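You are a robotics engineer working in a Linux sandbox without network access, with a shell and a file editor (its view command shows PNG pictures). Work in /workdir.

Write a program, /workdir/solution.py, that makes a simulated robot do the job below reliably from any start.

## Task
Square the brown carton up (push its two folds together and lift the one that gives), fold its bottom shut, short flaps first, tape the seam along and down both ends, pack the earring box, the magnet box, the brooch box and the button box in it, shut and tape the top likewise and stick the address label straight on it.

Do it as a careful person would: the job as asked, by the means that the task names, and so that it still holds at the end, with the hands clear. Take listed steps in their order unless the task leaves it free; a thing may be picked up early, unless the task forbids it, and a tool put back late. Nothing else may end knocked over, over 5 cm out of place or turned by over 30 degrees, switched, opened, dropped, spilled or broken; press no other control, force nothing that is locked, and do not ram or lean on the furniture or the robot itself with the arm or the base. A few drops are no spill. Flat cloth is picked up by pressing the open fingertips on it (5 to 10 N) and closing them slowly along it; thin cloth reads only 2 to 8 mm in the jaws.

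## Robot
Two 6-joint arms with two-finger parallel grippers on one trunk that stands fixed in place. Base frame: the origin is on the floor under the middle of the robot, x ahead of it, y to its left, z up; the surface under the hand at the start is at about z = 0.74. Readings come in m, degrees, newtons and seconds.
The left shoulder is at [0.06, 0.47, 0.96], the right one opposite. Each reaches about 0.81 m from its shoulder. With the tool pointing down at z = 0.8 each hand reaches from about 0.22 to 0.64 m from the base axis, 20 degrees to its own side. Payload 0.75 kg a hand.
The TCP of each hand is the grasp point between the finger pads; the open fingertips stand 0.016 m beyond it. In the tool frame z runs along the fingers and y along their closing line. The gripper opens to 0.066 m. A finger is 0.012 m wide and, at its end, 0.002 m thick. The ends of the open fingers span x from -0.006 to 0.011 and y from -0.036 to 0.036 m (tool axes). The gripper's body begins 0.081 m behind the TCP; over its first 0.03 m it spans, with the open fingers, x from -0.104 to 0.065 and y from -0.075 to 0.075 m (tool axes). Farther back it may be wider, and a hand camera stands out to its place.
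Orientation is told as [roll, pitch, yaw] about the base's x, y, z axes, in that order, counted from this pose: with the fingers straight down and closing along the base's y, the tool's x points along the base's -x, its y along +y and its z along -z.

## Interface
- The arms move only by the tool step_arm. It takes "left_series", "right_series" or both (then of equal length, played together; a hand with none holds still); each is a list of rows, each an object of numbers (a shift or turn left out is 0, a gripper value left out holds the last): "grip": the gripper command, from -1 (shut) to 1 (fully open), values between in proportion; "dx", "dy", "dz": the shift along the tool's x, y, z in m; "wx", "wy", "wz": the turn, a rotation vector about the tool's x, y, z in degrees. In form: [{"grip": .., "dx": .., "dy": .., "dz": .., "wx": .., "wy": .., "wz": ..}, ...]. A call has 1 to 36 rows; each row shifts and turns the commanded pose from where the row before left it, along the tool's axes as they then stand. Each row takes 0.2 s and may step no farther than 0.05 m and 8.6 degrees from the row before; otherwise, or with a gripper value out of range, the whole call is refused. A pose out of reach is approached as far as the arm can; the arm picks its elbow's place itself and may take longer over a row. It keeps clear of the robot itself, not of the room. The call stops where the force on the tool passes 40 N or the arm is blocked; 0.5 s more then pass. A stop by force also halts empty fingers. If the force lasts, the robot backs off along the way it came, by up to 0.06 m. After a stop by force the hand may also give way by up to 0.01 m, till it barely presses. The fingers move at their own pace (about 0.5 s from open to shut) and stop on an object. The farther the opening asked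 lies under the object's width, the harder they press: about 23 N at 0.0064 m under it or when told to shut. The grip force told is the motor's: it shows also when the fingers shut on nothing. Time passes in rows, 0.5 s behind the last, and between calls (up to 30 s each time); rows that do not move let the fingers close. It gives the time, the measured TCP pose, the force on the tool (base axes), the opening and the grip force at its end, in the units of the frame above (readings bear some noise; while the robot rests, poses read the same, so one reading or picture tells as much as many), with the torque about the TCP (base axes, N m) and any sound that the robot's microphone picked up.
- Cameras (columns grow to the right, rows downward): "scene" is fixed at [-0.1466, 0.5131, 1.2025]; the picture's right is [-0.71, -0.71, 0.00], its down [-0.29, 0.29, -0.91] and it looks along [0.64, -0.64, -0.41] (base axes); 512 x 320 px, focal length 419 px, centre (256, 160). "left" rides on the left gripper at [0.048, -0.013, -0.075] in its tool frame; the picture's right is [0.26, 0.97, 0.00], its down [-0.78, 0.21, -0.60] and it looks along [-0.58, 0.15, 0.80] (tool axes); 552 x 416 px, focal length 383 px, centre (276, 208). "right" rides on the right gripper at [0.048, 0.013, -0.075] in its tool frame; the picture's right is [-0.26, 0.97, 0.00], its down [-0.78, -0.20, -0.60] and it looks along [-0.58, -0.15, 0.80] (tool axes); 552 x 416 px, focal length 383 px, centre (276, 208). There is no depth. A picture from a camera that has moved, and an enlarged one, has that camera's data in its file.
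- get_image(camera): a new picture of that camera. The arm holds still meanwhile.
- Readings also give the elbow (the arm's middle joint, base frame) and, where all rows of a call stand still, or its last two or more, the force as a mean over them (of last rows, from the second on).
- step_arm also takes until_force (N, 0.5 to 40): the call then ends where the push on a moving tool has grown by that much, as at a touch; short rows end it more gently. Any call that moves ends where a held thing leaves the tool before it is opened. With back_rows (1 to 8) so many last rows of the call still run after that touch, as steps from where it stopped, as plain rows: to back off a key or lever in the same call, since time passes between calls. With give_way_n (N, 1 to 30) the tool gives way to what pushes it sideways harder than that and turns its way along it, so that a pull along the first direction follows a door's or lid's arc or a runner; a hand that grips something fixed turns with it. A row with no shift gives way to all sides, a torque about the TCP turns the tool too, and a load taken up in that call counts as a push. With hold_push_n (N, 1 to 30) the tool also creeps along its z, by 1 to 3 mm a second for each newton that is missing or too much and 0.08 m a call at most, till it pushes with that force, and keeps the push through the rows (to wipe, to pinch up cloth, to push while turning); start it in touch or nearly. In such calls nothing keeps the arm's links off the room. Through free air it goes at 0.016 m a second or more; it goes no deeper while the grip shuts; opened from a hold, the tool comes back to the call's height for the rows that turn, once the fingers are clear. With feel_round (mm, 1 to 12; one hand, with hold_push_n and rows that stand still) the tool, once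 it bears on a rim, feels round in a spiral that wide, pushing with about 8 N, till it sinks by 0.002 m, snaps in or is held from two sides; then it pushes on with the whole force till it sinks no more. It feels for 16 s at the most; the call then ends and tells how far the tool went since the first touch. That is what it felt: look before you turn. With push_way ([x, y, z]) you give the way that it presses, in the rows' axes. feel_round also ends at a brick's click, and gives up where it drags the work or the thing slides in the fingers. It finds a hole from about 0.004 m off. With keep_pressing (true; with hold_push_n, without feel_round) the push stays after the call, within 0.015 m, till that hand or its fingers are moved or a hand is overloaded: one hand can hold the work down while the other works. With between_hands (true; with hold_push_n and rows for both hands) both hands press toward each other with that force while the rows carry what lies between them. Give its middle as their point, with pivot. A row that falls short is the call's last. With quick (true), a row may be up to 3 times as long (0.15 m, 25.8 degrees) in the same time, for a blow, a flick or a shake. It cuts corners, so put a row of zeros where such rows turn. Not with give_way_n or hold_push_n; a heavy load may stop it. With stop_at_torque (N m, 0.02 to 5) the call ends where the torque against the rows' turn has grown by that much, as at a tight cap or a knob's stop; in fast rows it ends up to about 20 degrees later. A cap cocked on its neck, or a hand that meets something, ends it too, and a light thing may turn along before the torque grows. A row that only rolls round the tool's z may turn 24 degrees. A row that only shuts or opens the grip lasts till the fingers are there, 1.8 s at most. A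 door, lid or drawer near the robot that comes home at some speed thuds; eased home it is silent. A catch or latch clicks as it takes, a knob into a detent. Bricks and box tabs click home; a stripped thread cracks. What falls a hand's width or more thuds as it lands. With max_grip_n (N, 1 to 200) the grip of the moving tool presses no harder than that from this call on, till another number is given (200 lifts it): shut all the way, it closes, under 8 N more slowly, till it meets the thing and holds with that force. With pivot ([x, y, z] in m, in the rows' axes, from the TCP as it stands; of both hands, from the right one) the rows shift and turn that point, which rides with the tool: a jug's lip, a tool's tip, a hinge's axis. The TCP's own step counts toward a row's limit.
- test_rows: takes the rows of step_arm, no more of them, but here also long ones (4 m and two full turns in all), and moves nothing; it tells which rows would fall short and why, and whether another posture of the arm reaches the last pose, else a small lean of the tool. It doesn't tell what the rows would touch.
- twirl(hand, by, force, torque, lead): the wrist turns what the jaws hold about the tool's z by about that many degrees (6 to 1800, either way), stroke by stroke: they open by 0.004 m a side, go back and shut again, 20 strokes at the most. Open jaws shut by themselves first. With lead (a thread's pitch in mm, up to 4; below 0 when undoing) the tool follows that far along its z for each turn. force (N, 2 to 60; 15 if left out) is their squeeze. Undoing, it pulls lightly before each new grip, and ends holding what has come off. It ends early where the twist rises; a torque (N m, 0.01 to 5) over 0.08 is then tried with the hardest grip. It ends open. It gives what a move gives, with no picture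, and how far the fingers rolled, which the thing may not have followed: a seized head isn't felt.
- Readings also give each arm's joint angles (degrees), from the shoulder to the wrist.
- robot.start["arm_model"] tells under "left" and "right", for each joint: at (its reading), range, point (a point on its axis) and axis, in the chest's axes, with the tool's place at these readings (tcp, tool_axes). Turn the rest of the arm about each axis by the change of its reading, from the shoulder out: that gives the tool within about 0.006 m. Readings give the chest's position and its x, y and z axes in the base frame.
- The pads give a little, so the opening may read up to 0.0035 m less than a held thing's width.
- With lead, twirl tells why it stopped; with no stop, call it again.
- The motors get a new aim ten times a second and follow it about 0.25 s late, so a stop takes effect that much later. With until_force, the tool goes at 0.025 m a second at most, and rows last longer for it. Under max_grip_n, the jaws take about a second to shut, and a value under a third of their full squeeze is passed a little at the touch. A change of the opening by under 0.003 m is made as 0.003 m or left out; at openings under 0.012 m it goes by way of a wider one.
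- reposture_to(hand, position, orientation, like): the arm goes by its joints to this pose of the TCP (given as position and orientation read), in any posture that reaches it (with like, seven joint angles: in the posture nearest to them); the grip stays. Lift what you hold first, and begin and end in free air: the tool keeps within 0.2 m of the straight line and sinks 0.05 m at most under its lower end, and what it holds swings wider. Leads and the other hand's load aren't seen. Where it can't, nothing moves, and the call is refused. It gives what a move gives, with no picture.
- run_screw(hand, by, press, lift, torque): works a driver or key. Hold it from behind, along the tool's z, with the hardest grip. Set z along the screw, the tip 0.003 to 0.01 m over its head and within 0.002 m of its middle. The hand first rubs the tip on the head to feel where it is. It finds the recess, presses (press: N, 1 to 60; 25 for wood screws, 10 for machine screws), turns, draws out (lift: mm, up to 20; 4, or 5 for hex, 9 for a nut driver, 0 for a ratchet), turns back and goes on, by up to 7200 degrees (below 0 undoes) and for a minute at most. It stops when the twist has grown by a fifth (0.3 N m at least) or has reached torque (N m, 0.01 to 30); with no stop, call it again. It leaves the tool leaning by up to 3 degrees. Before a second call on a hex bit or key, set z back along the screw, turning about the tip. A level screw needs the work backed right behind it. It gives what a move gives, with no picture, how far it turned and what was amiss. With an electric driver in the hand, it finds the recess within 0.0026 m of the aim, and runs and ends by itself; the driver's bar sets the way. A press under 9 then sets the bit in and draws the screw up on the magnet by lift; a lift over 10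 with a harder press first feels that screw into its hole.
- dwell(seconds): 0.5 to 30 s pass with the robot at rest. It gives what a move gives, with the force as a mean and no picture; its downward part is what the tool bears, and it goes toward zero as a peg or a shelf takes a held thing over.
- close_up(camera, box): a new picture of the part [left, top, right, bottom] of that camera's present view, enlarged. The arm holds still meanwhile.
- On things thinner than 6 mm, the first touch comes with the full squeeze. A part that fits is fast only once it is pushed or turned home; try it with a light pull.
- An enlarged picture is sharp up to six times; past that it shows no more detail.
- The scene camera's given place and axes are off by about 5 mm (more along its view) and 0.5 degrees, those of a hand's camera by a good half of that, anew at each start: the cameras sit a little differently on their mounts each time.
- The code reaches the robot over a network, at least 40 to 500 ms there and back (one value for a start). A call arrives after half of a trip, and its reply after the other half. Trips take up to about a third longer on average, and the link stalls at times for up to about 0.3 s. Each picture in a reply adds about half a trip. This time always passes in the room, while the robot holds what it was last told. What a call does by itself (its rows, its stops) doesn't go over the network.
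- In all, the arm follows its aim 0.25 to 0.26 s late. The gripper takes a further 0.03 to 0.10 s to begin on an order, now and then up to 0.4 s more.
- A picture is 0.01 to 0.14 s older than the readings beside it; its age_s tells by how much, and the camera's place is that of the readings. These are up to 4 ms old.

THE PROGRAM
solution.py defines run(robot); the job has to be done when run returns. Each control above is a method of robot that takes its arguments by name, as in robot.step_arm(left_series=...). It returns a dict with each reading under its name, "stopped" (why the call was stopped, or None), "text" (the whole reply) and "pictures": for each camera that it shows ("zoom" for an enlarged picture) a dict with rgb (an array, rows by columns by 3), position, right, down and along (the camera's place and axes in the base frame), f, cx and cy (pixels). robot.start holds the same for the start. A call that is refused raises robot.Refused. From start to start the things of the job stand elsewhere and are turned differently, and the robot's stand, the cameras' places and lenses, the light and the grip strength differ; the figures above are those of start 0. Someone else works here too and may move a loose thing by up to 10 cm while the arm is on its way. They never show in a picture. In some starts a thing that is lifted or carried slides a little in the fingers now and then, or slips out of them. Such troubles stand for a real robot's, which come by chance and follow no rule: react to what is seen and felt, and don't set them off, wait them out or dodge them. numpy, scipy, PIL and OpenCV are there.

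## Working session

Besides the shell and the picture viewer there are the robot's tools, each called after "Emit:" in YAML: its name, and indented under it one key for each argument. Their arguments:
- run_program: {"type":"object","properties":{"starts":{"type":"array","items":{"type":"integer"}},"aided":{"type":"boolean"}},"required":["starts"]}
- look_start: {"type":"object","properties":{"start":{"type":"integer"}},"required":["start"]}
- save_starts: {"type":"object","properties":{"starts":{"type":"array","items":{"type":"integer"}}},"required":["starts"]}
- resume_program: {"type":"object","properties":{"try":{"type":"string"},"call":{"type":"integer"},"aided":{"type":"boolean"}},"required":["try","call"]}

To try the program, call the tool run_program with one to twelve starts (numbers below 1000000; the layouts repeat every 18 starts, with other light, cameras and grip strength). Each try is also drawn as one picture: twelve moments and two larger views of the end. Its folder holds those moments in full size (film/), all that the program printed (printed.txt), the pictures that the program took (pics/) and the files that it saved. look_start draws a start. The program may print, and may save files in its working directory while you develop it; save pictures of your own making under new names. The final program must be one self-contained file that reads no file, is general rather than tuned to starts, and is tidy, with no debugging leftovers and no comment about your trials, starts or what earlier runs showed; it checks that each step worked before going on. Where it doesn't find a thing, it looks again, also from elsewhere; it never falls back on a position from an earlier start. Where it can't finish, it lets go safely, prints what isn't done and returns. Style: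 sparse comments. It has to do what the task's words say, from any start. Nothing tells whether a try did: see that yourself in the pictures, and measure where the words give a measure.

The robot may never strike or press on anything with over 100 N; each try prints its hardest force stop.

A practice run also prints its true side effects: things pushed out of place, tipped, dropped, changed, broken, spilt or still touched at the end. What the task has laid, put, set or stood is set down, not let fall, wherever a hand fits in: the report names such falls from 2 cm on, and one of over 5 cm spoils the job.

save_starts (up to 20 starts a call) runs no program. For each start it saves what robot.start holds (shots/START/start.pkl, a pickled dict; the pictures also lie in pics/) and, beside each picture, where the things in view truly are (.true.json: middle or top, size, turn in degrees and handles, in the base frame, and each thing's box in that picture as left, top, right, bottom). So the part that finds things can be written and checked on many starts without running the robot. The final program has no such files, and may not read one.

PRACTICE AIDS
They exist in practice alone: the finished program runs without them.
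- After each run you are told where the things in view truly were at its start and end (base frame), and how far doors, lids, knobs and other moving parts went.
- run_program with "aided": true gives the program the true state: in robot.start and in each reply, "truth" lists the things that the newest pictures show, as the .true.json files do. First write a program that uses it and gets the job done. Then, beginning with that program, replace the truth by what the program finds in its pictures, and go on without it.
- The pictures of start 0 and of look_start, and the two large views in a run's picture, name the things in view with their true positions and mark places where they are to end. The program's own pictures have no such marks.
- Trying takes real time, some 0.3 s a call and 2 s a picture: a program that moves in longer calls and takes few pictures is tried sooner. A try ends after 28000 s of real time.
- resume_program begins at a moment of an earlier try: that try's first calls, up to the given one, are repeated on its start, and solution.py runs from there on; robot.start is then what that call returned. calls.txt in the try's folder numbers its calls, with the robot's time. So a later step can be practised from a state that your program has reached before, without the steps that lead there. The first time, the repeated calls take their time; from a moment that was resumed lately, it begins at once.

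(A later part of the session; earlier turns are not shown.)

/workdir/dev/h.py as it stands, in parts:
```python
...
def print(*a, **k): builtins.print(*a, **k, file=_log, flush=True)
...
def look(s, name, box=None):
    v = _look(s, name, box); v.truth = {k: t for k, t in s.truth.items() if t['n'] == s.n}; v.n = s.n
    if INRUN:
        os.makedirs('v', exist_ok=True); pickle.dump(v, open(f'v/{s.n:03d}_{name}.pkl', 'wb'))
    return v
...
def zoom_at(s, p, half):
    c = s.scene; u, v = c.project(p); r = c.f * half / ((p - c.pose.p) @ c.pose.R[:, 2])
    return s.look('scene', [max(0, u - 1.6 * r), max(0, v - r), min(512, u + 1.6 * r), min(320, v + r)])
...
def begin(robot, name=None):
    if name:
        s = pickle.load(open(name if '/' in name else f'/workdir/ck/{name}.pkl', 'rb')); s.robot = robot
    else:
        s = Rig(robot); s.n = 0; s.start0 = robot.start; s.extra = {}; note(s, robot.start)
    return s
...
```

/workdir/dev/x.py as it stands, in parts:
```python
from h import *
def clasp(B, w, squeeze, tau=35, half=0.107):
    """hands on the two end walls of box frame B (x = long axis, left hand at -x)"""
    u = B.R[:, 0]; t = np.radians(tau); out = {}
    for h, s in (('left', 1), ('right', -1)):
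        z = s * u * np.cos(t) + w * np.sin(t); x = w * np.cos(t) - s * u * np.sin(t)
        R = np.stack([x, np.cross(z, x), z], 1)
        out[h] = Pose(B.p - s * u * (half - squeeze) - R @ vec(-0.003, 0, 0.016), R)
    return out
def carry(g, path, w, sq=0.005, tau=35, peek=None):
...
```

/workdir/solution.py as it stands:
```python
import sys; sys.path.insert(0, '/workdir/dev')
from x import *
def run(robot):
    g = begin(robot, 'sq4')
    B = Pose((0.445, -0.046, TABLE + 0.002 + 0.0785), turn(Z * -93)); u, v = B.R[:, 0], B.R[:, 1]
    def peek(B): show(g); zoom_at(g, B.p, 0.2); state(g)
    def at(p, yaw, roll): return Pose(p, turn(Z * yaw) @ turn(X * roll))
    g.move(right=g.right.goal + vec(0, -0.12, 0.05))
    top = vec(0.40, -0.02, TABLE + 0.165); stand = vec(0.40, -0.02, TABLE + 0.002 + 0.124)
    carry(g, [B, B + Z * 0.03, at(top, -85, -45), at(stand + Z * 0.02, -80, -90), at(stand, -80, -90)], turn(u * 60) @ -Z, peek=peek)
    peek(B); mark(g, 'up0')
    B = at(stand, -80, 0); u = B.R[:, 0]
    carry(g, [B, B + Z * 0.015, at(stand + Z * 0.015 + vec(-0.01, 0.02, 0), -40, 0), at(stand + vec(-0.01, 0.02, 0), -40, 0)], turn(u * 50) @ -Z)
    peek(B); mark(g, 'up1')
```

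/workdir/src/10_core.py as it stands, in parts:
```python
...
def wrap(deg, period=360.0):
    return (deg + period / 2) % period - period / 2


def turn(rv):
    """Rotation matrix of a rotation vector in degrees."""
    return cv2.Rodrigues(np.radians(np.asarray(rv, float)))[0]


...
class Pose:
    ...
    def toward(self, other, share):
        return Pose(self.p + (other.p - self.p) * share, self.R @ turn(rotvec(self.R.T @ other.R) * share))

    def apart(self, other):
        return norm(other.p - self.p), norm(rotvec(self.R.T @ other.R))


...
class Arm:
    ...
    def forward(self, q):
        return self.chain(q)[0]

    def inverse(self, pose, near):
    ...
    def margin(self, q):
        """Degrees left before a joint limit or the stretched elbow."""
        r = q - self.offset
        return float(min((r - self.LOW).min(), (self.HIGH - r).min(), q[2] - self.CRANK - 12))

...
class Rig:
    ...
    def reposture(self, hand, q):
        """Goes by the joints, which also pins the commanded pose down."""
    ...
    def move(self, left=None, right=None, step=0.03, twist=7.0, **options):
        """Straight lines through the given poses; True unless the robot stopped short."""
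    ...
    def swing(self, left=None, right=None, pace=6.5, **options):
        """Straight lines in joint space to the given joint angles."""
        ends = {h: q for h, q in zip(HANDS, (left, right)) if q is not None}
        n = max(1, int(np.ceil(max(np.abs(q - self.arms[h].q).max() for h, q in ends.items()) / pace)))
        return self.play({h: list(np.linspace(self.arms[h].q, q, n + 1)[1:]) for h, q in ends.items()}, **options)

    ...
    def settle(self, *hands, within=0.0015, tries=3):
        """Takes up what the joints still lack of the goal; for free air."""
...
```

View /workdir/tmp/m.png

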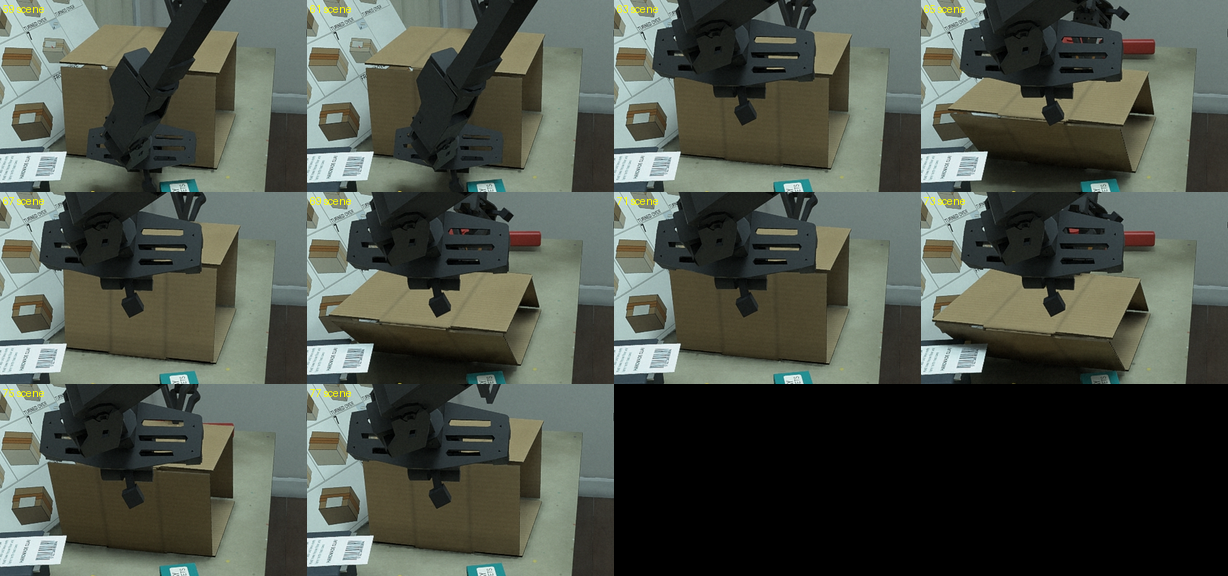

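```bash
cd /workdir; cat >> dev/h.py <<'EOF'
DRY = bool(os.environ.get('DRY'))
if DRY:
    _play = Rig.play
    def play(s, tracks, **k):
        for h, t in tracks.items():
            a = s.arms[h]; Q = np.array([a.q] + t); mg = [a.margin(q) for q in Q]; i = int(np.argmin(mg))
            jump = np.abs(np.diff(Q, axis=0)).max()
            flag = mg[i] < 3 or jump > 14 or np.abs(Q[:, 4]).min() < 8
            if flag or os.environ['DRY'] == '2': builtins.print(f"#{s.n + 1} {h[0]} n={len(t)} end {np.round(Q[-1]).astype(int)} margin {mg[i]:.0f} at {np.round(Q[i]).astype(int)} jump {jump:.0f} q5min {np.abs(Q[:, 4]).min():.0f} {'<<<' if flag else ''}")
        return _play(s, tracks, **k)
    Rig.play = play
    def call(s, name, **k):
        s.n += 1
        for a in s.arms.values(): a.read_q = a.q - a.offset; a.read = a.forward(a.read_q)
        return dict(s.reading, stopped=None, text='', pictures={n: s.start0['pictures'][k.get('camera', 'scene')] for n in ('left', 'right', 'scene', 'zoom')})
    Rig.call = call
    _rep = Rig.reposture
    def mark(s, name, **k): pass
    def show(*a): pass
    def state(*a): pass
EOF
cat > dev/dry <<'EOF'
#!/bin/bash
cd /workdir/tmp; DRY=${1:-1} python3 -B -c "
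import runpy; runpy.run_path('/workdir/solution.py')['run'](None); print('dry ok')" 2>&1 | tail -${2:-25} | cut -c1-220
EOF
chmod +x dev/dry; dev/dry 2
```

```text
Traceback (most recent call last):
  File "<string>", line 2, in <module>
    import runpy; runpy.run_path('/workdir/solution.py')['run'](None); print('dry ok')
                  ~~~~~~~~~~~~~~~~~~~~~~~~~~~~~~~~~~~~~~~~~~~~~^^^^^^
  File "/workdir/solution.py", line 10, in run
    carry(g, [B, B + Z * 0.03, at(top, -85, -45), at(stand + Z * 0.02, -80, -90), at(stand, -80, -90)], turn(u * 60) @ -Z, peek=peek)
    ~~~~~^^^^^^^^^^^^^^^^^^^^^^^^^^^^^^^^^^^^^^^^^^^^^^^^^^^^^^^^^^^^^^^^^^^^^^^^^^^^^^^^^^^^^^^^^^^^^^^^^^^^^^^^^^^^^^^^^^^^^^^^^^^^
  File "/workdir/dev/x.py", line 12, in carry
    g.move(**{h: [far[h] + Z * 0.12, far[h]] for h in HANDS}, grip=1, rest=1); g.settle(*HANDS)
    ~~~~~~^^^^^^^^^^^^^^^^^^^^^^^^^^^^^^^^^^^^^^^^^^^^^^^^^^^^^^^^^^^^^^^^^^^
  File "m.py", line 256, in move
    return self.play(tracks, **options)
           ~~~~~~~~~^^^^^^^^^^^^^^^^^^^
  File "/workdir/dev/h.py", line 122, in play
    return _play(s, tracks, **k)
  File "m.py", line 272, in play
    raise Trouble(f'a place is out of reach of the {h} arm')
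m.Trouble: a place is out of reach of the left arm
#78 r n=5 end [ 17   3 103  29  66  11] margin 52 at [33 15 97 28 54 23] jump 4 q5min 54 
#79 l n=24 end [ -33   39  118 -145   53  231] margin -59 at [ -33   39  118 -145   53  231] jump 7 q5min 35 <<<
#79 r n=24 end [  23   34  132  145   62 -237] margin -64 at [  23   34  132  145   62 -237] jump 31 q5min 13 <<<
```

```bash
cd /workdir; cat >> dev/x.py <<'EOF'
def branch(arm, poses):
    best = None
    for flip in (0, 1):
        q = arm.inverse(poses[0], vec(0, 0, 0, 0, 90, 0)); q[3:] = wrap(q[3:])
        if flip: q[3:] = wrap(q[3:] + 180); q[4] = -wrap(q[4] - 180)
        first, worst, at = q, 99, poses[0]
        for to in poses:
            n = max(1, int(max(at.apart(to)[0] / 0.02, at.apart(to)[1] / 5)))
            for k in range(n):
                q = arm.inverse(at.toward(to, (k + 1) / n), q); worst = min(worst, arm.margin(q), abs(q[4]) + 0)
            at = to
        if best is None or worst > best[0]: best = worst, first
    return best
def enter(g, **ways):
    for h, poses in ways.items():
        m_, q = branch(g.arms[h], poses); print('enter', h, round(m_), np.round(q))
        if q[4] * g.arms[h].q[4] < 0: g.reposture(h, q)
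        else: g.swing(**{h: q})
EOF
python3 - <<'EOF'
s=open('/workdir/dev/x.py').read()
s=s.replace("    g.move(**{h: [far[h] + Z * 0.12, far[h]] for h in HANDS}, grip=1, rest=1)","    enter(g, **{h: [far[h] + Z * 0.12, far[h]] + [P @ B.inv @ on[h] for P in path] for h in HANDS})\n    g.move(**far, grip=1, rest=1)")
open('/workdir/dev/x.py','w').write(s)
EOF
dev/dry 1
```

```text
enter left 27 [-33.  19. 119.  46. -39.  34.]
enter right 20 [ 23.  10. 134. -46. -45. -39.]
enter left 20 [-45.  -2. 133.  18. -20.  41.]
enter right 15 [ 22.   6. 122. -83. -46.   1.]
#99 l n=8 end [-81  27 117 -87 -61  95] margin 40 at [-81  27 117 -87 -61  95] jump 14 q5min 39 <<<
dry ok
```

Emit:
resume_program:
  try: "027_start1"
  call: 77
  aided: true

```text
start 1: the program ran to its end; ended at 200 s after 30 calls; force stops 0; side effects: none; picture: runs/029_start1/film.png
truly, at the start (base frame, m): brown carton middle [0.426, -0.021, 0.742], turned -97.0 degrees; earring box middle [0.309, 0.33, 0.753], turned -161.0 degrees; brown carton inside top [0.384, -0.016, 0.818], turned -97.0 degrees; magnet box middle [0.36, 0.175, 0.755], turned -72.0 degrees; brooch box middle [0.467, 0.209, 0.752], turned 169.0 degrees; button box middle [0.445, 0.319, 0.754], turned 4.0 degrees; address label middle [0.567, 0.21, 0.815], turned -76.0 degrees; brown carton front bottom flap middle [0.34, -0.011, 0.742], turned to 0.0 degrees (shut 90.0, open 0.0); brown carton left bottom flap middle [0.348, 0.018, 0.748], turned to 0.0 degrees (shut 90.0, open 0.0); brown carton back bottom flap middle [0.323, -0.16, 0.751], turned to 0.0 degrees (shut 90.0, open 0.0); brown carton left wall middle [0.43, 0.009, 0.748], turned to 2.0 degrees (shut 90.0, open 0.0); brown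 carton back wall middle [0.409, -0.17, 0.751], turned to 178.0 degrees (shut 90.0, open 0.0); brown carton left top flap middle [0.511, -0.001, 0.748], turned to 0.0 degrees (shut 90.0, open 0.0); brown carton front top flap middle [0.512, -0.031, 0.742], turned to 0.0 degrees (shut 90.0, open 0.0); brown carton back top flap middle [0.495, -0.18, 0.751], turned to 0.0 degrees (shut 90.0, open 0.0); carton leaflet middle [0.684, -0.096, 0.873], turned -101.0 degrees
truly, at the end (base frame, m): brown carton middle [0.381, -0.034, 0.742], turned -40.0 degrees; earring box middle [0.309, 0.33, 0.753], turned -161.0 degrees; magnet box middle [0.36, 0.175, 0.755], turned -72.0 degrees; brooch box middle [0.467, 0.209, 0.752], turned 169.0 degrees; button box middle [0.445, 0.319, 0.754], turned 4.0 degrees; address label middle [0.567, 0.21, 0.815], turned -76.0 degrees; brown carton right wall middle [0.464, -0.103, 0.819], turned to 89.2 degrees (shut 90.0, open 0.0); brown carton right top flap middle [0.516, -0.039, 0.818], turned to -0.0 degrees (shut 90.0, open 0.0); brown carton back wall middle [0.382, -0.035, 0.895], turned to 90.8 degrees (shut 90.0, open 0.0); brown carton left wall middle [0.299, 0.033, 0.819], turned to 89.2 degrees (shut 90.0, open 0.0); brown carton back top flap middle [0.437, 0.031, 0.895], turned to 0.0 degrees (shut 90.0, open 0.0); brown carton left top flap middle [0.352, 0.096, 0.819], turned to 1.4 degrees (shut 90.0, open 0.0); brown carton right bottom flap middle [0.411, -0.166, 0.818], turned to 0.1 degrees (shut 90.0, open 0.0); brown carton left bottom flap middle [0.247, -0.031, 0.819], turned to 0.8 degrees (shut 90.0, open 0.0); brown carton back bottom flap middle [0.327, -0.102, 0.895], turned to 0.9 degrees (shut 90.0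, open 0.0); carton leaflet middle [0.684, -0.096, 0.873], turned -101.0 degrees
truly, parts that move: brown carton front bottom flap turns from 90 (shut) to 0 (open) degrees: 0 at the start, 0 to 0.2 on the way, 0.2 at the end; brown carton left bottom flap turns from 90 (shut) to 0 (open) degrees: 0 at the start, 0 to 0.8 on the way, 0.8 at the end; brown carton back bottom flap turns from 90 (shut) to 0 (open) degrees: 0 at the start, 0 to 0.9 on the way, 0.9 at the end; brown carton left wall turns from 90 (shut) to 0 (open) degrees: 2 at the start, 2 to 96.5 on the way, 89.2 at the end; brown carton back wall turns from 90 (shut) to 0 (open) degrees: 178 at the start, 83.5 to 178 on the way, 90.8 at the end; brown carton left top flap turns from 90 (shut) to 0 (open) degrees: 0 at the start, 0 to 1.4 on the way, 1.4 at the end; brown carton front top flap turns from 90 (shut) to 0 (open) degrees: 0 at the start, 0 to 1.1 on the way, 1.1 at the end; brown carton back top flap turns from 90 (shut) to 0 (open) degrees: 0 at the start, 0 to 0 on the way, 0 at the end
```

```bash
cd /workdir; cat $(dev/L)/log.txt; dev/sv -c 3 -s 0.7 -6
```

```text
enter left 27 [-33.  19. 119.  46. -39.  34.]
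enter right 20 [ 23.  10. 134. -46. -45. -39.]
#84 l [0.449 0.078 0.826] err [3.6 7.3 1.9] [ 0.  -0.1  1.2] F [-9. 14.  7.] gap 0.0651 q [-36  40 114  26 -49  50]
#84 r [ 0.438 -0.169  0.824] err [ 5.  -6.8  0.4] [ 0.2  0.  -1.1] F [ -7. -11.   8.] gap 0.0655 q [ 28  35 129 -26 -61 -55]
#85 l [0.449 0.078 0.85 ] err [ 3.9  7.4 -3.6] [0.5 0.5 1. ] F [ 8.  1. -9.] gap 0.0655 q [-35  35 115  29 -45  47]
#85 r [ 0.437 -0.169  0.848] err [ 3.7 -6.6 -5.8] [-0.2  1.  -1.1] F [  4.  -3. -10.] gap 0.0659 q [ 28  30 130 -28 -56 -52]
   #86 carton [0.45, -0.043, 0.742] yaw -93.0 tilt 0 bb=1 fb=0 lb=1 rb=0 bt=0 lt=1 rt=-0 bw=90 lw=90 rw=90 
#87 l [0.389 0.103 0.906] err [ 1.3  7.2 -5.8] [ 0.9 -0.5  0.3] F [-2.  7. -7.] gap 0.0655 q [-34  16 120  79 -30 -40]
#87 r [ 0.415 -0.144  0.909] err [ 6.3 -7.9 -2.6] [-0.5 -0.6 -0.6] F [-8. -9.  2.] gap 0.0659 q [ 25  19 114 -96 -47  44]
   #88 carton [0.417, -0.02, 0.742] yaw -84.0 tilt 0 bb=1 fb=0 lb=1 rb=0 bt=0 lt=1 rt=-0 bw=88 lw=92 rw=92 
#89 l [0.384 0.101 0.89 ] err [ 0.5  5.  -1.9] [0.4 0.5 0.2] F [-13.  10.   2.] gap 0.0655 q [-28  27 108  97 -55 -91]
#89 r [ 0.432 -0.142  0.893] err [ 8.  -7.5  0.8] [-0.5 -0.1 -1.1] F [-10.  -8.   3.] gap 0.0659 q [  20   39   84 -116  -81   95]
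   #90 carton [0.422, -0.03, 0.742] yaw -77.0 tilt 0 bb=1 fb=0 lb=1 rb=0 bt=0 lt=1 rt=-0 bw=84 lw=96 rw=96 
#91 l [0.386 0.098 0.886] err [ 3.2  2.5 14.1] [-1.3  0.5  1. ] F [-6. 10. 17.] gap 0.0659 q [-28  28 108  94 -55 -89]
#91 r [ 0.435 -0.147  0.874] err [ 11.5 -12.1   2.3] [-0.  -1.  -0.9] F [  4. -10.   4.] gap 0.0659 q [  20   41   85 -115  -80   92]
   #92 carton [0.422, -0.03, 0.742] yaw -78.0 tilt 0 bb=1 fb=0 lb=1 rb=0 bt=0 lt=1 rt=-0 bw=85 lw=95 rw=95 
#94 l [0.371 0.15  0.972] err [-2.3 -0.3 -0.2] [-0.   0.3  0.2] F [-3.  0. -6.] gap 0.0655 q [ -22   12  112  105  -62 -101]
#94 r [ 0.436 -0.187  0.969] err [ 2.8  1.2 -2.5] [-0.3  0.2 -0.4] F [-0.  1. -5.] gap 0.0659 q [  15   30   83 -119  -90  100]
   #95 carton [0.422, -0.029, 0.742] yaw -78.0 tilt 0 bb=1 fb=0 lb=1 rb=0 bt=0 lt=1 rt=-0 bw=91 lw=89 rw=89 
MARK up0 call 95 029_start1
enter left 20 [-45.  -2. 133.  18. -20.  41.]
enter right 15 [ 22.   6. 122. -83. -46.   1.]
#101 l [0.377 0.101 0.866] err [ 2.8  6.5 -4.7] [0.5 0.3 0.5] F [-8. 16.  4.] gap 0.0655 q [-46  23 132   1 -41  52]
#101 r [ 0.423 -0.144  0.867] err [ 8.1 -7.6 -3.4] [-0.3  0.1 -1.5] F [ -5. -13.   5.] gap 0.0659 q [ 26  26 124 -54 -50 -27]
#106 l [0.257 0.107 0.972] err [1.6 0.2 1.2] [-0.1 -0.2  0. ] F [ 2.  3. -7.] gap 0.0655 q [ -86    9  124 -101  -64  106]
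#106 r [ 0.519 -0.112  0.961] err [ 0.9  2.  -9. ] [-0.2  1.1 -0.1] F [ 7.  3. -5.] gap 0.0659 q [  18   50   53 -108  -89   24]
   #107 carton [0.381, -0.034, 0.742] yaw -40.0 tilt 0 bb=1 lb=1 rb=0 bt=0 lt=1 rt=-0 bw=91 lw=89 rw=89 
MARK up1 call 107 029_start1
[86, 88, 90, 92, 95, 107]
```

View /workdir/tmp/m.png

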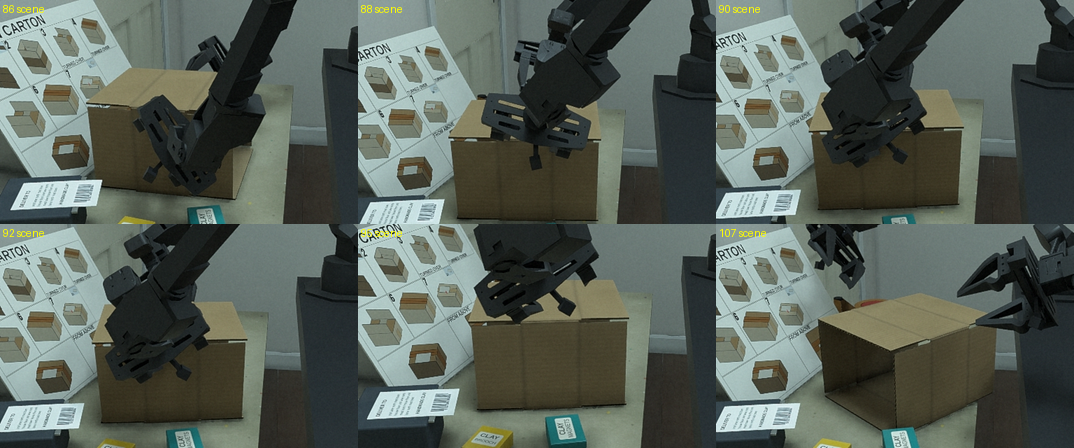

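```bash
cd /workdir; cat > solution.py <<'EOF'
import sys; sys.path.insert(0, '/workdir/dev')
from x import *
def run(robot):
    g = begin(robot, 'sq4')
    B = Pose((0.445, -0.046, TABLE + 0.002 + 0.0785), turn(Z * -93)); u, v = B.R[:, 0], B.R[:, 1]
    def peek(): show(g); g.look('left'); state(g)
    g.move(right=g.right.goal + vec(0, -0.12, 0.05))
    w = -Z
    for tau in (35, 10):
        far = clasp(B, w, -0.03, tau, 0.1085)
        enter(g, **{h: [far[h] + Z * 0.12, far[h]] for h in HANDS})
        g.move(**{h: far[h] + Z * 0.02 for h in HANDS}, grip=1, rest=1); g.settle(*HANDS)
        for sq in (0.004, 0.008, 0.014):
            print('tau', tau, 'sq', sq)
            g.move(**clasp(B + Z * 0.02, w, sq, tau, 0.1085), step=0.008, rest=3); show(g)
            g.move(**clasp(B + Z * 0.05, w, sq, tau, 0.1085), step=0.008, rest=3); peek()
            g.move(**clasp(B + Z * 0.02, w, sq, tau, 0.1085), step=0.008)
        g.move(**{h: [far[h] + Z * 0.02, far[h] + Z * 0.12] for h in HANDS})
EOF
dev/dry
```

```text
enter left 28 [-26.  26.  93. -65.  56. 103.]
enter right 36 [  16.   15.  109.   68.   57. -112.]
tau 35 sq 0.004
tau 35 sq 0.008
tau 35 sq 0.014
enter left 17 [-22.  33.  99. -96.  69. 132.]
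enter right 22 [ 11.  25. 115. -85. -73.  40.]
tau 10 sq 0.004
tau 10 sq 0.008
tau 10 sq 0.014
dry ok
```

Emit:
resume_program:
  try: "027_start1"
  call: 77
  aided: true

```text
start 1: the program ran to its end; ended at 211 s after 36 calls; force stops 0; side effects: none; picture: runs/030_start1/film.png
truly, at the start (base frame, m): brown carton middle [0.426, -0.021, 0.742], turned -97.0 degrees; earring box middle [0.309, 0.33, 0.753], turned -161.0 degrees; brown carton inside top [0.384, -0.016, 0.818], turned -97.0 degrees; magnet box middle [0.36, 0.175, 0.755], turned -72.0 degrees; brooch box middle [0.467, 0.209, 0.752], turned 169.0 degrees; button box middle [0.445, 0.319, 0.754], turned 4.0 degrees; address label middle [0.567, 0.21, 0.815], turned -76.0 degrees; brown carton front bottom flap middle [0.34, -0.011, 0.742], turned to 0.0 degrees (shut 90.0, open 0.0); brown carton left bottom flap middle [0.348, 0.018, 0.748], turned to 0.0 degrees (shut 90.0, open 0.0); brown carton back bottom flap middle [0.323, -0.16, 0.751], turned to 0.0 degrees (shut 90.0, open 0.0); brown carton left wall middle [0.43, 0.009, 0.748], turned to 2.0 degrees (shut 90.0, open 0.0); brown carton back wall middle [0.409, -0.17, 0.751], turned to 178.0 degrees (shut 90.0, open 0.0); brown carton left top flap middle [0.511, -0.001, 0.748], turned to 0.0 degrees (shut 90.0, open 0.0); brown carton front top flap middle [0.512, -0.031, 0.742], turned to 0.0 degrees (shut 90.0, open 0.0); brown carton back top flap middle [0.495, -0.18, 0.751], turned to 0.0 degrees (shut 90.0, open 0.0); carton leaflet middle [0.684, -0.096, 0.873], turned -101.0 degrees
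truly, at the end (base frame, m): brown carton middle [0.45, -0.025, 0.742], turned -94.0 degrees; earring box middle [0.309, 0.33, 0.753], turned -161.0 degrees; magnet box middle [0.36, 0.175, 0.755], turned -72.0 degrees; brooch box middle [0.467, 0.209, 0.752], turned 169.0 degrees; button box middle [0.445, 0.319, 0.754], turned 4.0 degrees; address label middle [0.567, 0.21, 0.815], turned -76.0 degrees; brown carton left wall middle [0.457, 0.068, 0.818], turned to 79.5 degrees (shut 90.0, open 0.0); brown carton right wall middle [0.442, -0.145, 0.817], turned to 79.5 degrees (shut 90.0, open 0.0); brown carton left bottom flap middle [0.375, 0.073, 0.818], turned to 0.8 degrees (shut 90.0, open 0.0); brown carton back wall middle [0.449, -0.052, 0.893], turned to 100.5 degrees (shut 90.0, open 0.0); brown carton right top flap middle [0.524, -0.151, 0.817], turned to -0.0 degrees (shut 90.0, open 0.0); brown carton right bottom flap middle [0.36, -0.139, 0.817], turned to 0.0 degrees (shut 90.0, open 0.0); brown carton left top flap middle [0.539, 0.061, 0.818], turned to 1.4 degrees (shut 90.0, open 0.0); brown carton back top flap middle [0.535, -0.058, 0.893], turned to 0.0 degrees (shut 90.0, open 0.0); brown carton back bottom flap middle [0.362, -0.046, 0.892], turned to 0.9 degrees (shut 90.0, open 0.0); label feeder middle [0.593, 0.217, 0.777], turned -76.0 degrees
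truly, parts that move: brown carton front bottom flap turns from 90 (shut) to 0 (open) degrees: 0 at the start, 0 to 0.2 on the way, 0.2 at the end; brown carton left bottom flap turns from 90 (shut) to 0 (open) degrees: 0 at the start, 0 to 0.8 on the way, 0.8 at the end; brown carton back bottom flap turns from 90 (shut) to 0 (open) degrees: 0 at the start, 0 to 0.9 on the way, 0.9 at the end; brown carton left wall turns from 90 (shut) to 0 (open) degrees: 2 at the start, 2 to 89.9 on the way, 79.5 at the end; brown carton back wall turns from 90 (shut) to 0 (open) degrees: 178 at the start, 90.1 to 178 on the way, 100.5 at the end; brown carton left top flap turns from 90 (shut) to 0 (open) degrees: 0 at the start, 0 to 1.4 on the way, 1.4 at the end; brown carton front top flap turns from 90 (shut) to 0 (open) degrees: 0 at the start, 0 to 0.2 on the way, 0.2 at the end; brown carton back top flap turns from 90 (shut) to 0 (open) degrees: 0 at the start, 0 to 0 on the way, 0 at the end
```

```bash
cd /workdir; cat $(dev/L)/log.txt; dev/sv -c 3 -s 0.6 -6
```

```text
enter left 28 [-26.  26.  93. -65.  56. 103.]
enter right 36 [  16.   15.  109.   68.   57. -112.]
tau 35 sq 0.004
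#85 l [0.456 0.078 0.847] err [ 4.6  4.4 -0.1] [ 0.2 -0.7  0.2] F [-11.  12.   4.] gap 0.0655 q [-28  39  92 -78  50 115]
#85 r [ 0.443 -0.171  0.846] err [ 4.3 -5.4 -0.9] [-0.1 -0.5 -0.6] F [ -8. -10.   2.] gap 0.0659 q [  19   30  110   85   48 -128]
#86 l [0.455 0.078 0.873] err [ 3.3  5.  -4.6] [ 0.5 -0.3  0. ] F [-4.  8. -6.] gap 0.0655 q [-28  36  92 -75  51 110]
#86 r [ 0.442 -0.17   0.872] err [ 3.1 -5.1 -5.6] [-0.7  0.2 -0.4] F [-2. -6. -7.] gap 0.0659 q [  19   26  109   80   49 -121]
   #87 carton [0.445, -0.042, 0.742] yaw -93.0 tilt 0 bb=1 lb=1 rb=0 bt=0 ft=0 lt=1 rt=-0 bw=90 lw=90 rw=90 
tau 35 sq 0.008
#89 l [0.457 0.078 0.845] err [ 6.5  8.7 -2.1] [ 0.4 -0.6  0.2] F [-11.  16.   4.] gap 0.0655 q [-28  39  92 -78  50 115]
#89 r [ 0.444 -0.17   0.844] err [ 5.3 -9.  -2.9] [-0.6 -0.6 -0.5] F [ -8. -14.   3.] gap 0.0659 q [  19   30  109   84   47 -127]
#90 l [0.457 0.078 0.868] err [ 5.7  8.8 -8.8] [ 0.8 -0.3  0. ] F [-2. 11. -6.] gap 0.0655 q [-28  36  91 -75  51 110]
#90 r [ 0.444 -0.17   0.87 ] err [ 4.6 -8.9 -7.6] [-1.   0.  -0.6] F [ -2. -10.  -8.] gap 0.0659 q [  20   27  109   80   48 -121]
   #91 carton [0.445, -0.04, 0.742] yaw -93.0 tilt 0 bb=1 lb=1 rb=0 bt=0 ft=0 lt=1 rt=-0 bw=91 lw=89 rw=89 
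tau 35 sq 0.014
#93 l [0.462 0.078 0.843] err [11.1 14.9 -3.9] [ 1.  -1.1  0.6] F [-9. 20.  4.] gap 0.0655 q [-28  39  91 -77  49 115]
#93 r [ 0.448 -0.17   0.844] err [  9.  -14.4  -3.6] [-1.2 -0.9 -0.7] F [ -6. -18.   4.] gap 0.0659 q [  20   31  109   83   47 -127]
#94 l [0.452 0.064 0.874] err [ 1.   1.3 -2.9] [0.2 0.1 0.2] F [-0.  2. -5.] gap 0.0655 q [-29  36  90 -75  50 109]
#94 r [ 0.44  -0.158  0.872] err [ 1.  -2.5 -5.1] [-0.3  0.4 -0.3] F [ 1. -1. -8.] gap 0.0659 q [  21   27  109   81   48 -121]
   #95 carton [0.443, -0.012, 0.77] yaw -93.0 tilt 15 bb=1 lb=1 rb=0 bt=0 lt=1 rt=-0 bw=125 lw=55 rw=55 
enter left 17 [-22.  33.  99. -96.  69. 132.]
enter right 22 [ 11.  25. 115. -85. -73.  40.]
tau 10 sq 0.004
#101 l [0.456 0.082 0.841] err [4.4 7.2 0.9] [0.  0.1 0.2] F [-12.  15.   8.] gap 0.0659 q [ -24   49   94 -105   70  141]
#101 r [ 0.443 -0.174  0.84 ] err [ 4.4 -7.1 -0.1] [-0.2 -0.1 -0.7] F [ -9. -14.   8.] gap 0.0659 q [ 14  42 111 -74 -74  29]
#102 l [0.456 0.081 0.864] err [ 4.3  6.  -6.7] [0.1 0.3 0.5] F [11.  2. -8.] gap 0.0655 q [ -24   45   95 -105   69  139]
#102 r [ 0.442 -0.173  0.864] err [ 3.3 -6.  -6. ] [-0.5  0.6 -0.6] F [  9.  -5. -10.] gap 0.0659 q [ 14  38 112 -75 -73  32]
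   #103 carton [0.445, -0.032, 0.757] yaw -93.0 tilt 0 bb=1 lb=1 rb=0 bt=0 ft=0 lt=1 rt=-0 bw=96 lw=84 rw=84 
tau 10 sq 0.008
#105 l [0.459 0.079 0.847] err [8.1 8.4 6.6] [-0.6  0.1  0.9] F [-11.  19.  11.] gap 0.0659 q [ -24   48   94 -106   69  141]
#105 r [ 0.446 -0.173  0.843] err [  7.2 -10.5   2.5] [ 0.3  0.2 -0.9] F [-11. -19.  10.] gap 0.0659 q [ 14  42 110 -74 -74  29]
#106 l [0.458 0.08  0.862] err [ 6.4  9.8 -8.3] [0.5 0.2 1. ] F [11.  6. -9.] gap 0.0655 q [ -24   45   95 -105   68  139]
#106 r [ 0.445 -0.172  0.864] err [ 6.3 -9.5 -6. ] [-0.6  0.5 -1.3] F [ 9. -9. -8.] gap 0.0659 q [ 15  38 112 -75 -72  32]
   #107 carton [0.447, -0.032, 0.759] yaw -93.0 tilt 2 bb=1 lb=1 rb=0 bt=0 ft=0 lt=1 rt=-0 bw=98 lw=82 rw=82 
tau 10 sq 0.014
#109 l [0.465 0.08  0.847] err [14.7 14.9  6.3] [-0.8  0.2  1.4] F [-12.  28.  12.] gap 0.0659 q [ -23   49   93 -106   69  140]
#109 r [ 0.449 -0.173  0.843] err [ 10.2 -16.1   2.2] [ 0.3  0.2 -1.7] F [-12. -27.  12.] gap 0.0659 q [ 14  42 110 -73 -74  29]
#110 l [0.464 0.081 0.861] err [13.1 16.5 -9.8] [ 0.8 -0.1  1.4] F [11. 13. -9.] gap 0.0655 q [ -23   46   94 -104   68  138]
#110 r [ 0.448 -0.171  0.862] err [  8.4 -14.8  -8.8] [-0.7  0.5 -1.8] F [  8. -15. -10.] gap 0.0659 q [ 15  39 111 -74 -72  32]
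   #111 carton [0.452, -0.027, 0.758] yaw -94.0 tilt 2 bb=1 lb=1 rb=0 bt=0 ft=0 lt=1 rt=-0 bw=100 lw=80 rw=80 
[87, 91, 95, 103, 107, 111]
```

View /workdir/tmp/m.png

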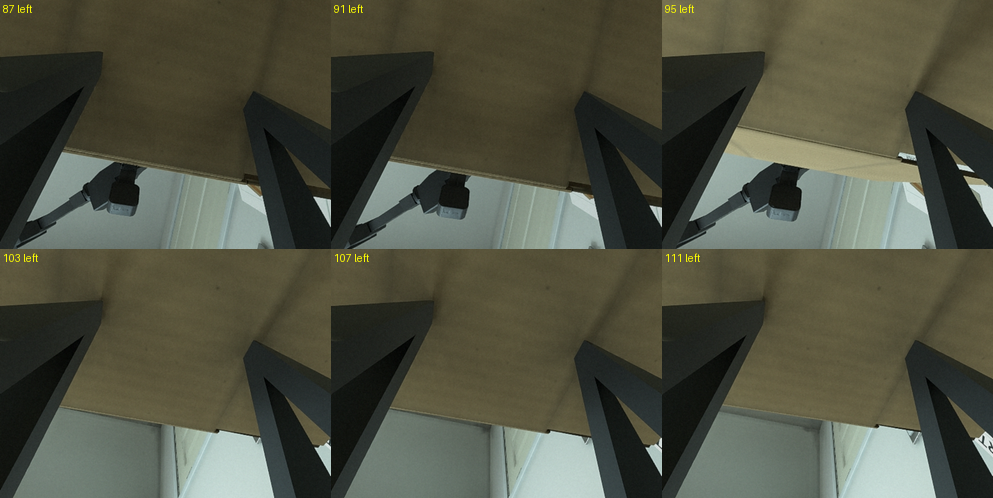

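```bash
cd /workdir
sed -i 's/half=0.107/half=0.1085/' dev/x.py
cat > solution.py <<'EOF'
import sys; sys.path.insert(0, '/workdir/dev')
from x import *
def run(robot):
    g = begin(robot, 'sq4')
    B = Pose((0.445, -0.046, TABLE + 0.002 + 0.0785), turn(Z * -93)); u, v = B.R[:, 0], B.R[:, 1]
    def peek(B): show(g); zoom_at(g, B.p, 0.2); state(g)
    def at(p, yaw, roll): return Pose(p, turn(Z * yaw) @ turn(X * roll))
    g.move(right=g.right.goal + vec(0, -0.12, 0.05))
    top = vec(0.41, -0.04, TABLE + 0.17); stand = vec(0.39, -0.03, TABLE + 0.002 + 0.124)
    carry(g, [B, B + Z * 0.04, at(top, -90, -45), at(stand + Z * 0.025, -85, -90), at(stand, -85, -90)], turn(u * 45) @ -Z, tau=10, peek=peek)
    peek(B); mark(g, 'up0')
    B = at(stand, -85, 0); u = B.R[:, 0]
    carry(g, [B, at(stand + vec(-0.01, 0.02, 0), -38, 0)], turn(u * 50) @ -Z, sq=0.003)
    peek(B); mark(g, 'up1')
EOF
dev/dry
```

```text
enter left 16 [-23.  32. 105.  74. -66.   4.]
enter right 19 [ 12.  24. 121. -76. -71. -11.]
enter left 23 [-43.  -0. 131.  36. -23.  27.]
enter right 15 [ 24.   0. 130. -76. -41.  -3.]
#98 l n=9 end [-84  31 113 -91 -64  95] margin 36 at [-84  31 113 -91 -64  95] jump 14 q5min 42 <<<
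dry ok
```

Emit:
resume_program:
  try: "027_start1"
  call: 77
  aided: true

```text
start 1: the program ran to its end; ended at 197 s after 27 calls; force stops 0; side effects: none; picture: runs/031_start1/film.png
truly, at the start (base frame, m): brown carton middle [0.426, -0.021, 0.742], turned -97.0 degrees; earring box middle [0.309, 0.33, 0.753], turned -161.0 degrees; brown carton inside top [0.384, -0.016, 0.818], turned -97.0 degrees; magnet box middle [0.36, 0.175, 0.755], turned -72.0 degrees; brooch box middle [0.467, 0.209, 0.752], turned 169.0 degrees; button box middle [0.445, 0.319, 0.754], turned 4.0 degrees; address label middle [0.567, 0.21, 0.815], turned -76.0 degrees; brown carton front bottom flap middle [0.34, -0.011, 0.742], turned to 0.0 degrees (shut 90.0, open 0.0); brown carton left bottom flap middle [0.348, 0.018, 0.748], turned to 0.0 degrees (shut 90.0, open 0.0); brown carton back bottom flap middle [0.323, -0.16, 0.751], turned to 0.0 degrees (shut 90.0, open 0.0); brown carton left wall middle [0.43, 0.009, 0.748], turned to 2.0 degrees (shut 90.0, open 0.0); brown carton back wall middle [0.409, -0.17, 0.751], turned to 178.0 degrees (shut 90.0, open 0.0); brown carton left top flap middle [0.511, -0.001, 0.748], turned to 0.0 degrees (shut 90.0, open 0.0); brown carton front top flap middle [0.512, -0.031, 0.742], turned to 0.0 degrees (shut 90.0, open 0.0); brown carton back top flap middle [0.495, -0.18, 0.751], turned to 0.0 degrees (shut 90.0, open 0.0); carton leaflet middle [0.684, -0.096, 0.873], turned -101.0 degrees
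truly, at the end (base frame, m): brown carton middle [0.39, -0.006, 0.864], turned -24.0 degrees; earring box middle [0.309, 0.33, 0.753], turned -161.0 degrees; magnet box middle [0.36, 0.175, 0.755], turned -72.0 degrees; brooch box middle [0.467, 0.209, 0.752], turned 169.0 degrees; button box middle [0.445, 0.319, 0.754], turned 4.0 degrees; address label middle [0.567, 0.21, 0.815], turned -76.0 degrees; brown carton left bottom flap middle [0.345, 0.094, 0.946], turned to 0.8 degrees (shut 90.0, open 0.0); brown carton right bottom flap middle [0.539, 0.006, 0.946], turned to 0.1 degrees (shut 90.0, open 0.0); brown carton left wall middle [0.345, 0.094, 0.864], turned to 70.6 degrees (shut 90.0, open 0.0); brown carton right wall middle [0.539, 0.006, 0.864], turned to 70.6 degrees (shut 90.0, open 0.0); brown carton front bottom flap middle [0.39, -0.006, 0.95], turned to 0.2 degrees (shut 90.0, open 0.0); carton leaflet middle [0.684, -0.096, 0.873], turned -101.0 degrees; brown carton left top flap middle [0.346, 0.093, 0.782], turned to 1.4 degrees (shut 90.0, open 0.0); brown carton back bottom flap middle [0.494, 0.106, 0.95], turned to 0.9 degrees (shut 90.0, open 0.0); brown carton back wall middle [0.494, 0.106, 0.864], turned to 109.4 degrees (shut 90.0, open 0.0); brown carton front top flap middle [0.39, -0.006, 0.778], turned to 0.1 degrees (shut 90.0, open 0.0)
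truly, parts that move: brown carton front bottom flap turns from 90 (shut) to 0 (open) degrees: 0 at the start, 0 to 0.2 on the way, 0.2 at the end; brown carton left bottom flap turns from 90 (shut) to 0 (open) degrees: 0 at the start, 0 to 0.8 on the way, 0.8 at the end; brown carton back bottom flap turns from 90 (shut) to 0 (open) degrees: 0 at the start, 0 to 0.9 on the way, 0.9 at the end; brown carton left wall turns from 90 (shut) to 0 (open) degrees: 2 at the start, 2 to 90.9 on the way, 70.6 at the end; brown carton back wall turns from 90 (shut) to 0 (open) degrees: 178 at the start, 89.1 to 178 on the way, 109.4 at the end; brown carton left top flap turns from 90 (shut) to 0 (open) degrees: 0 at the start, 0 to 1.4 on the way, 1.4 at the end; brown carton front top flap turns from 90 (shut) to 0 (open) degrees: 0 at the start, 0 to 0.1 on the way, 0.1 at the end; brown carton back top flap turns from 90 (shut) to 0 (open) degrees: 0 at the start, 0 to 0.7 on the way, 0.7 at the end
```

```bash
cd /workdir; cat $(dev/L)/log.txt; dev/sv -c 3 -s 0.7 -6
```

```text
enter left 16 [-23.  32. 105.  74. -66.   4.]
enter right 19 [ 12.  24. 121. -76. -71. -11.]
#82 l [0.456 0.079 0.82 ] err [ 4.4  5.1 -0.2] [-0.   0.   0.7] F [-11.  15.   8.] gap 0.0655 q [-25  51  98  62 -67  16]
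#82 r [ 0.442 -0.173  0.82 ] err [ 3.5 -6.9 -0. ] [ 0.1  0.1 -1. ] F [ -9. -12.   9.] gap 0.0659 q [ 16  46 114 -62 -76 -25]
#83 l [0.455 0.079 0.852] err [ 3.9  5.8 -8.4] [0.3 0.3 0.7] F [  9.   2. -10.] gap 0.0655 q [-25  46 100  63 -65  13]
#83 r [ 0.441 -0.172  0.854] err [ 2.4 -6.  -6.6] [-0.4  0.7 -1.2] F [  8.  -4. -11.] gap 0.0659 q [ 16  39 117 -63 -73 -21]
   #84 carton [0.447, -0.044, 0.774] yaw -93.0 tilt 0 fb=0 lb=1 rb=0 bt=0 ft=0 lt=1 rt=-0 bw=90 lw=90 rw=90 
#85 l [0.417 0.087 0.904] err [ 7.   7.  -5.9] [0.6 0.1 1. ] F [11.  5. -8.] gap 0.0655 q [-26  33 109  70 -63 -38]
#85 r [ 0.415 -0.167  0.904] err [ 5.1 -7.2 -6.2] [-0.4  0.4 -1. ] F [ -1. -11.  -8.] gap 0.0659 q [ 16  30 117 -77 -73  36]
   #86 carton [0.362, -0.038, 0.849] yaw -91.0 tilt 46 bb=1 lb=1 rb=0 bt=0 ft=0 lt=1 rt=-0 bw=89 lw=91 rw=91 
#87 l [0.385 0.095 0.888] err [ 5.4  5.6 -2.6] [0.1 0.2 0.9] F [ 2. 10.  1.] gap 0.0655 q [-26  35 115  66 -69 -76]
#87 r [ 0.408 -0.158  0.89 ] err [ 7.3 -8.5 -0.8] [-0.2 -0.  -1.2] F [ -8. -14.   5.] gap 0.0659 q [ 16  38 108 -86 -82  82]
   #88 carton [0.322, -0.037, 0.889] yaw -85.0 tilt 91 bb=1 lb=1 rb=0 bt=0 ft=0 lt=1 rt=-0 bw=89 lw=91 rw=91 
#89 l [0.383 0.094 0.866] err [3.1 5.  0. ] [-0.1  0.2  0.3] F [-11.  17.   8.] gap 0.0659 q [-27  39 114  66 -71 -73]
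#89 r [ 0.406 -0.157  0.867] err [ 5.3 -8.   0.6] [ 0.3 -0.1 -0.9] F [ -7. -16.   6.] gap 0.0659 q [ 16  41 107 -85 -83  79]
   #90 carton [0.321, -0.037, 0.865] yaw -84.0 tilt 90 fb=0 lb=1 rb=0 bt=1 ft=0 lt=1 rt=-0 bw=90 lw=90 rw=90 
#92 l [0.376 0.143 0.964] err [ 1.2 -0.6 -2.2] [-0.1  0.2  0.4] F [ 8. -4. -5.] gap 0.0655 q [-20  20 122  75 -71 -85]
#92 r [ 0.406 -0.204  0.962] err [ 0.6 -0.3 -4.1] [-0.1  0.6 -0.1] F [ 3.  1. -7.] gap 0.0659 q [ 10  26 110 -93 -87  92]
   #93 carton [0.319, -0.036, 0.864] yaw -85.0 tilt 90 bb=1 fb=0 lb=1 rb=0 ft=0 lt=1 rt=-0 bw=90 lw=90 rw=90 
MARK up0 call 93 031_start1
enter left 23 [-43.  -0. 131.  36. -23.  27.]
enter right 15 [ 24.   0. 130. -76. -41.  -3.]
#100 l [0.376 0.093 0.869] err [ 1.4  3.2 -0.9] [0.2 0.6 0.3] F [-9. 10.  4.] gap 0.0655 q [-44  23 130  11 -40  47]
#100 r [ 0.398 -0.155  0.868] err [ 3.  -4.7 -2.8] [-0.2  0.3 -0.7] F [ -5. -10.   5.] gap 0.0659 q [ 28  23 132 -44 -51 -34]
#103 l [0.24  0.091 0.97 ] err [-0.5 -1.3 -0.3] [-0.4 -0.2 -0.4] F [ 1.  0. -5.] gap 0.0655 q [ -89   12  120 -104  -68  106]
#103 r [ 0.514 -0.121  0.962] err [ 0.9 -0.3 -8.4] [ 0.4  0.6 -0.1] F [-0.  0. -6.] gap 0.0659 q [  18   50   54 -108  -91   21]
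   #104 carton [0.39, -0.006, 0.864] yaw -24.0 tilt 90 bb=1 fb=0 lb=1 rb=0 lt=1 rt=-0 bw=109 lw=71 rw=71 
MARK up1 call 104 031_start1
[84, 86, 88, 90, 93, 104]
```

View /workdir/tmp/m.png

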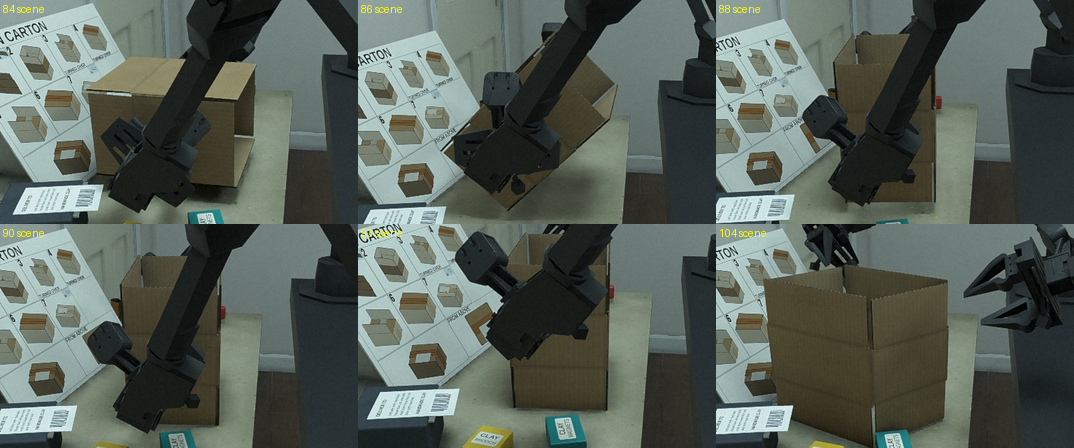

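```bash
cd /workdir
cat > solution.py <<'EOF'
import sys; sys.path.insert(0, '/workdir/dev')
from x import *
def run(robot):
    g = begin(robot, 'up0')
    B = Pose((0.395, -0.029, 0.911), turn(Z * -85)); u, v = B.R[:, 0], B.R[:, 1]
    def peek(tag=''): show(g); zoom_at(g, B.p, 0.2); state(g, tag)
    def S(h, a, r=0.055, off=0.004):
        s = 1 if h == 'left' else -1; t = np.interp(a, (0, 90, 135), (45, 38, 20)); f = np.radians(a)
        R = B.R @ turn(Y * -s * t) @ turn(X * np.interp(a, (0, 90, 135), (0, 10, 20))) @ turn(Z * 90) @ DOWN
        p = vec(-s * (0.1065 - r * np.sin(f) + off * np.cos(f)), np.interp(a, (0, 90, 135), (0, 0.015, 0.033)), r * np.cos(f) + off * np.sin(f))
        return Pose(B @ p - R @ vec(0.003, 0, 0.016), R)
    g.move(**{h: g.arms[h].goal + Z * 0.06 for h in HANDS}, grip=-1)
    enter(g, **{h: [S(h, 0, off=0.04) + Z * 0.06, S(h, 0), S(h, 90), S(h, 135)] for h in HANDS})
    g.move(**{h: S(h, 0, off=0.02) for h in HANDS}, rest=1); g.settle(*HANDS)
    at = 0
    for top in (30, 90, 120, 138):
        g.move(**{h: [S(h, a) for a in np.linspace(at, top, 2 + (top - at) // 8)] for h in HANDS}, step=0.012, rest=1); peek(f'held {top}')
        at = max(0, top - 60)
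        g.move(**{h: [S(h, a, off=0.006) for a in np.linspace(top, at, 6)] for h in HANDS}, step=0.015, rest=1); peek('free')
    g.move(**{h: S(h, 60, off=0.1) for h in HANDS}); peek('away')
    mark(g, 'short0')
EOF
dev/dry 2
```

```text
#94 l n=2 end [-22  11 119  83 -71 -95] margin 30 at [-22  19 121  79 -72 -84] jump 6 q5min 71 
#94 r n=2 end [ 11  18 108 -97 -87 100] margin 12 at [ 11  18 108 -97 -87 100] jump 5 q5min 86 
enter left 30 [-33.   4. 101. -44.  53. -17.]
enter right 33 [21.  8. 96. 47. 69.  2.]
#97 l n=3 end [-35  10 105 -50  45  -9] margin 57 at [-35  10 105 -50  45  -9] jump 3 q5min 45 
#97 r n=3 end [ 24  12 101  50  60  -5] margin 55 at [21  8 96 47 69  2] jump 3 q5min 60 
#98 l n=6 end [-41  15  98 -42  40 -21] margin 52 at [-41  15  98 -42  40 -21] jump 2 q5min 40 
#98 r n=6 end [31 15 98 47 53  3] margin 52 at [31 15 98 47 53  3] jump 2 q5min 53 
#100 l n=6 end [-37  12 103 -49  44 -12] margin 52 at [-41  15  98 -42  40 -21] jump 2 q5min 40 
#100 r n=6 end [ 26  13 100  50  59  -3] margin 52 at [31 15 98 47 53  3] jump 1 q5min 53 
#102 l n=13 end [-47  22  94 -29  30 -35] margin 45 at [-47  22  94 -29  30 -35] jump 2 q5min 30 
#102 r n=13 end [38 19 99 42 38  8] margin 48 at [38 19 99 42 38  8] jump 2 q5min 38 
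#104 l n=6 end [-41  15  98 -42  40 -21] margin 45 at [-47  22  94 -29  30 -35] jump 3 q5min 30 
#104 r n=6 end [31 14 98 47 53  3] margin 48 at [38 19 99 42 38  8] jump 3 q5min 38 
#106 l n=13 end [-51  26  89   0  34 -60] margin 41 at [-51  26  89   0  34 -60] jump 8 q5min 30 
#106 r n=13 end [43 22 97 17 33 30] margin 45 at [43 22 97 17 33 30] jump 7 q5min 33 
#108 l n=6 end [-44  19  95 -35  35 -29] margin 41 at [-51  26  89   0  34 -60] jump 12 q5min 31 
#108 r n=6 end [35 17 98 44 46  7] margin 45 at [43 22 97 17 33 30] jump 11 q5min 33 
#110 l n=11 end [-52  28  88  11  37 -68] margin 39 at [-52  28  88  11  37 -68] jump 8 q5min 30 
#110 r n=11 end [44 23 97  3 32 40] margin 44 at [44 23 97  3 32 40] jump 7 q5min 32 
#112 l n=6 end [-46  21  94 -31  32 -33] margin 39 at [-52  28  87  11  38 -68] jump 12 q5min 30 
#112 r n=6 end [37 18 98 42 42  8] margin 44 at [44 23 97  3 33 41] jump 11 q5min 32 
#114 l n=4 end [-40   8  94 -30  47 -33] margin 46 at [-46  21  94 -31  32 -33] jump 4 q5min 32 
#114 r n=4 end [29  8 94 39 59 12] margin 49 at [37 18 98 42 42  8] jump 5 q5min 42 
dry ok
```

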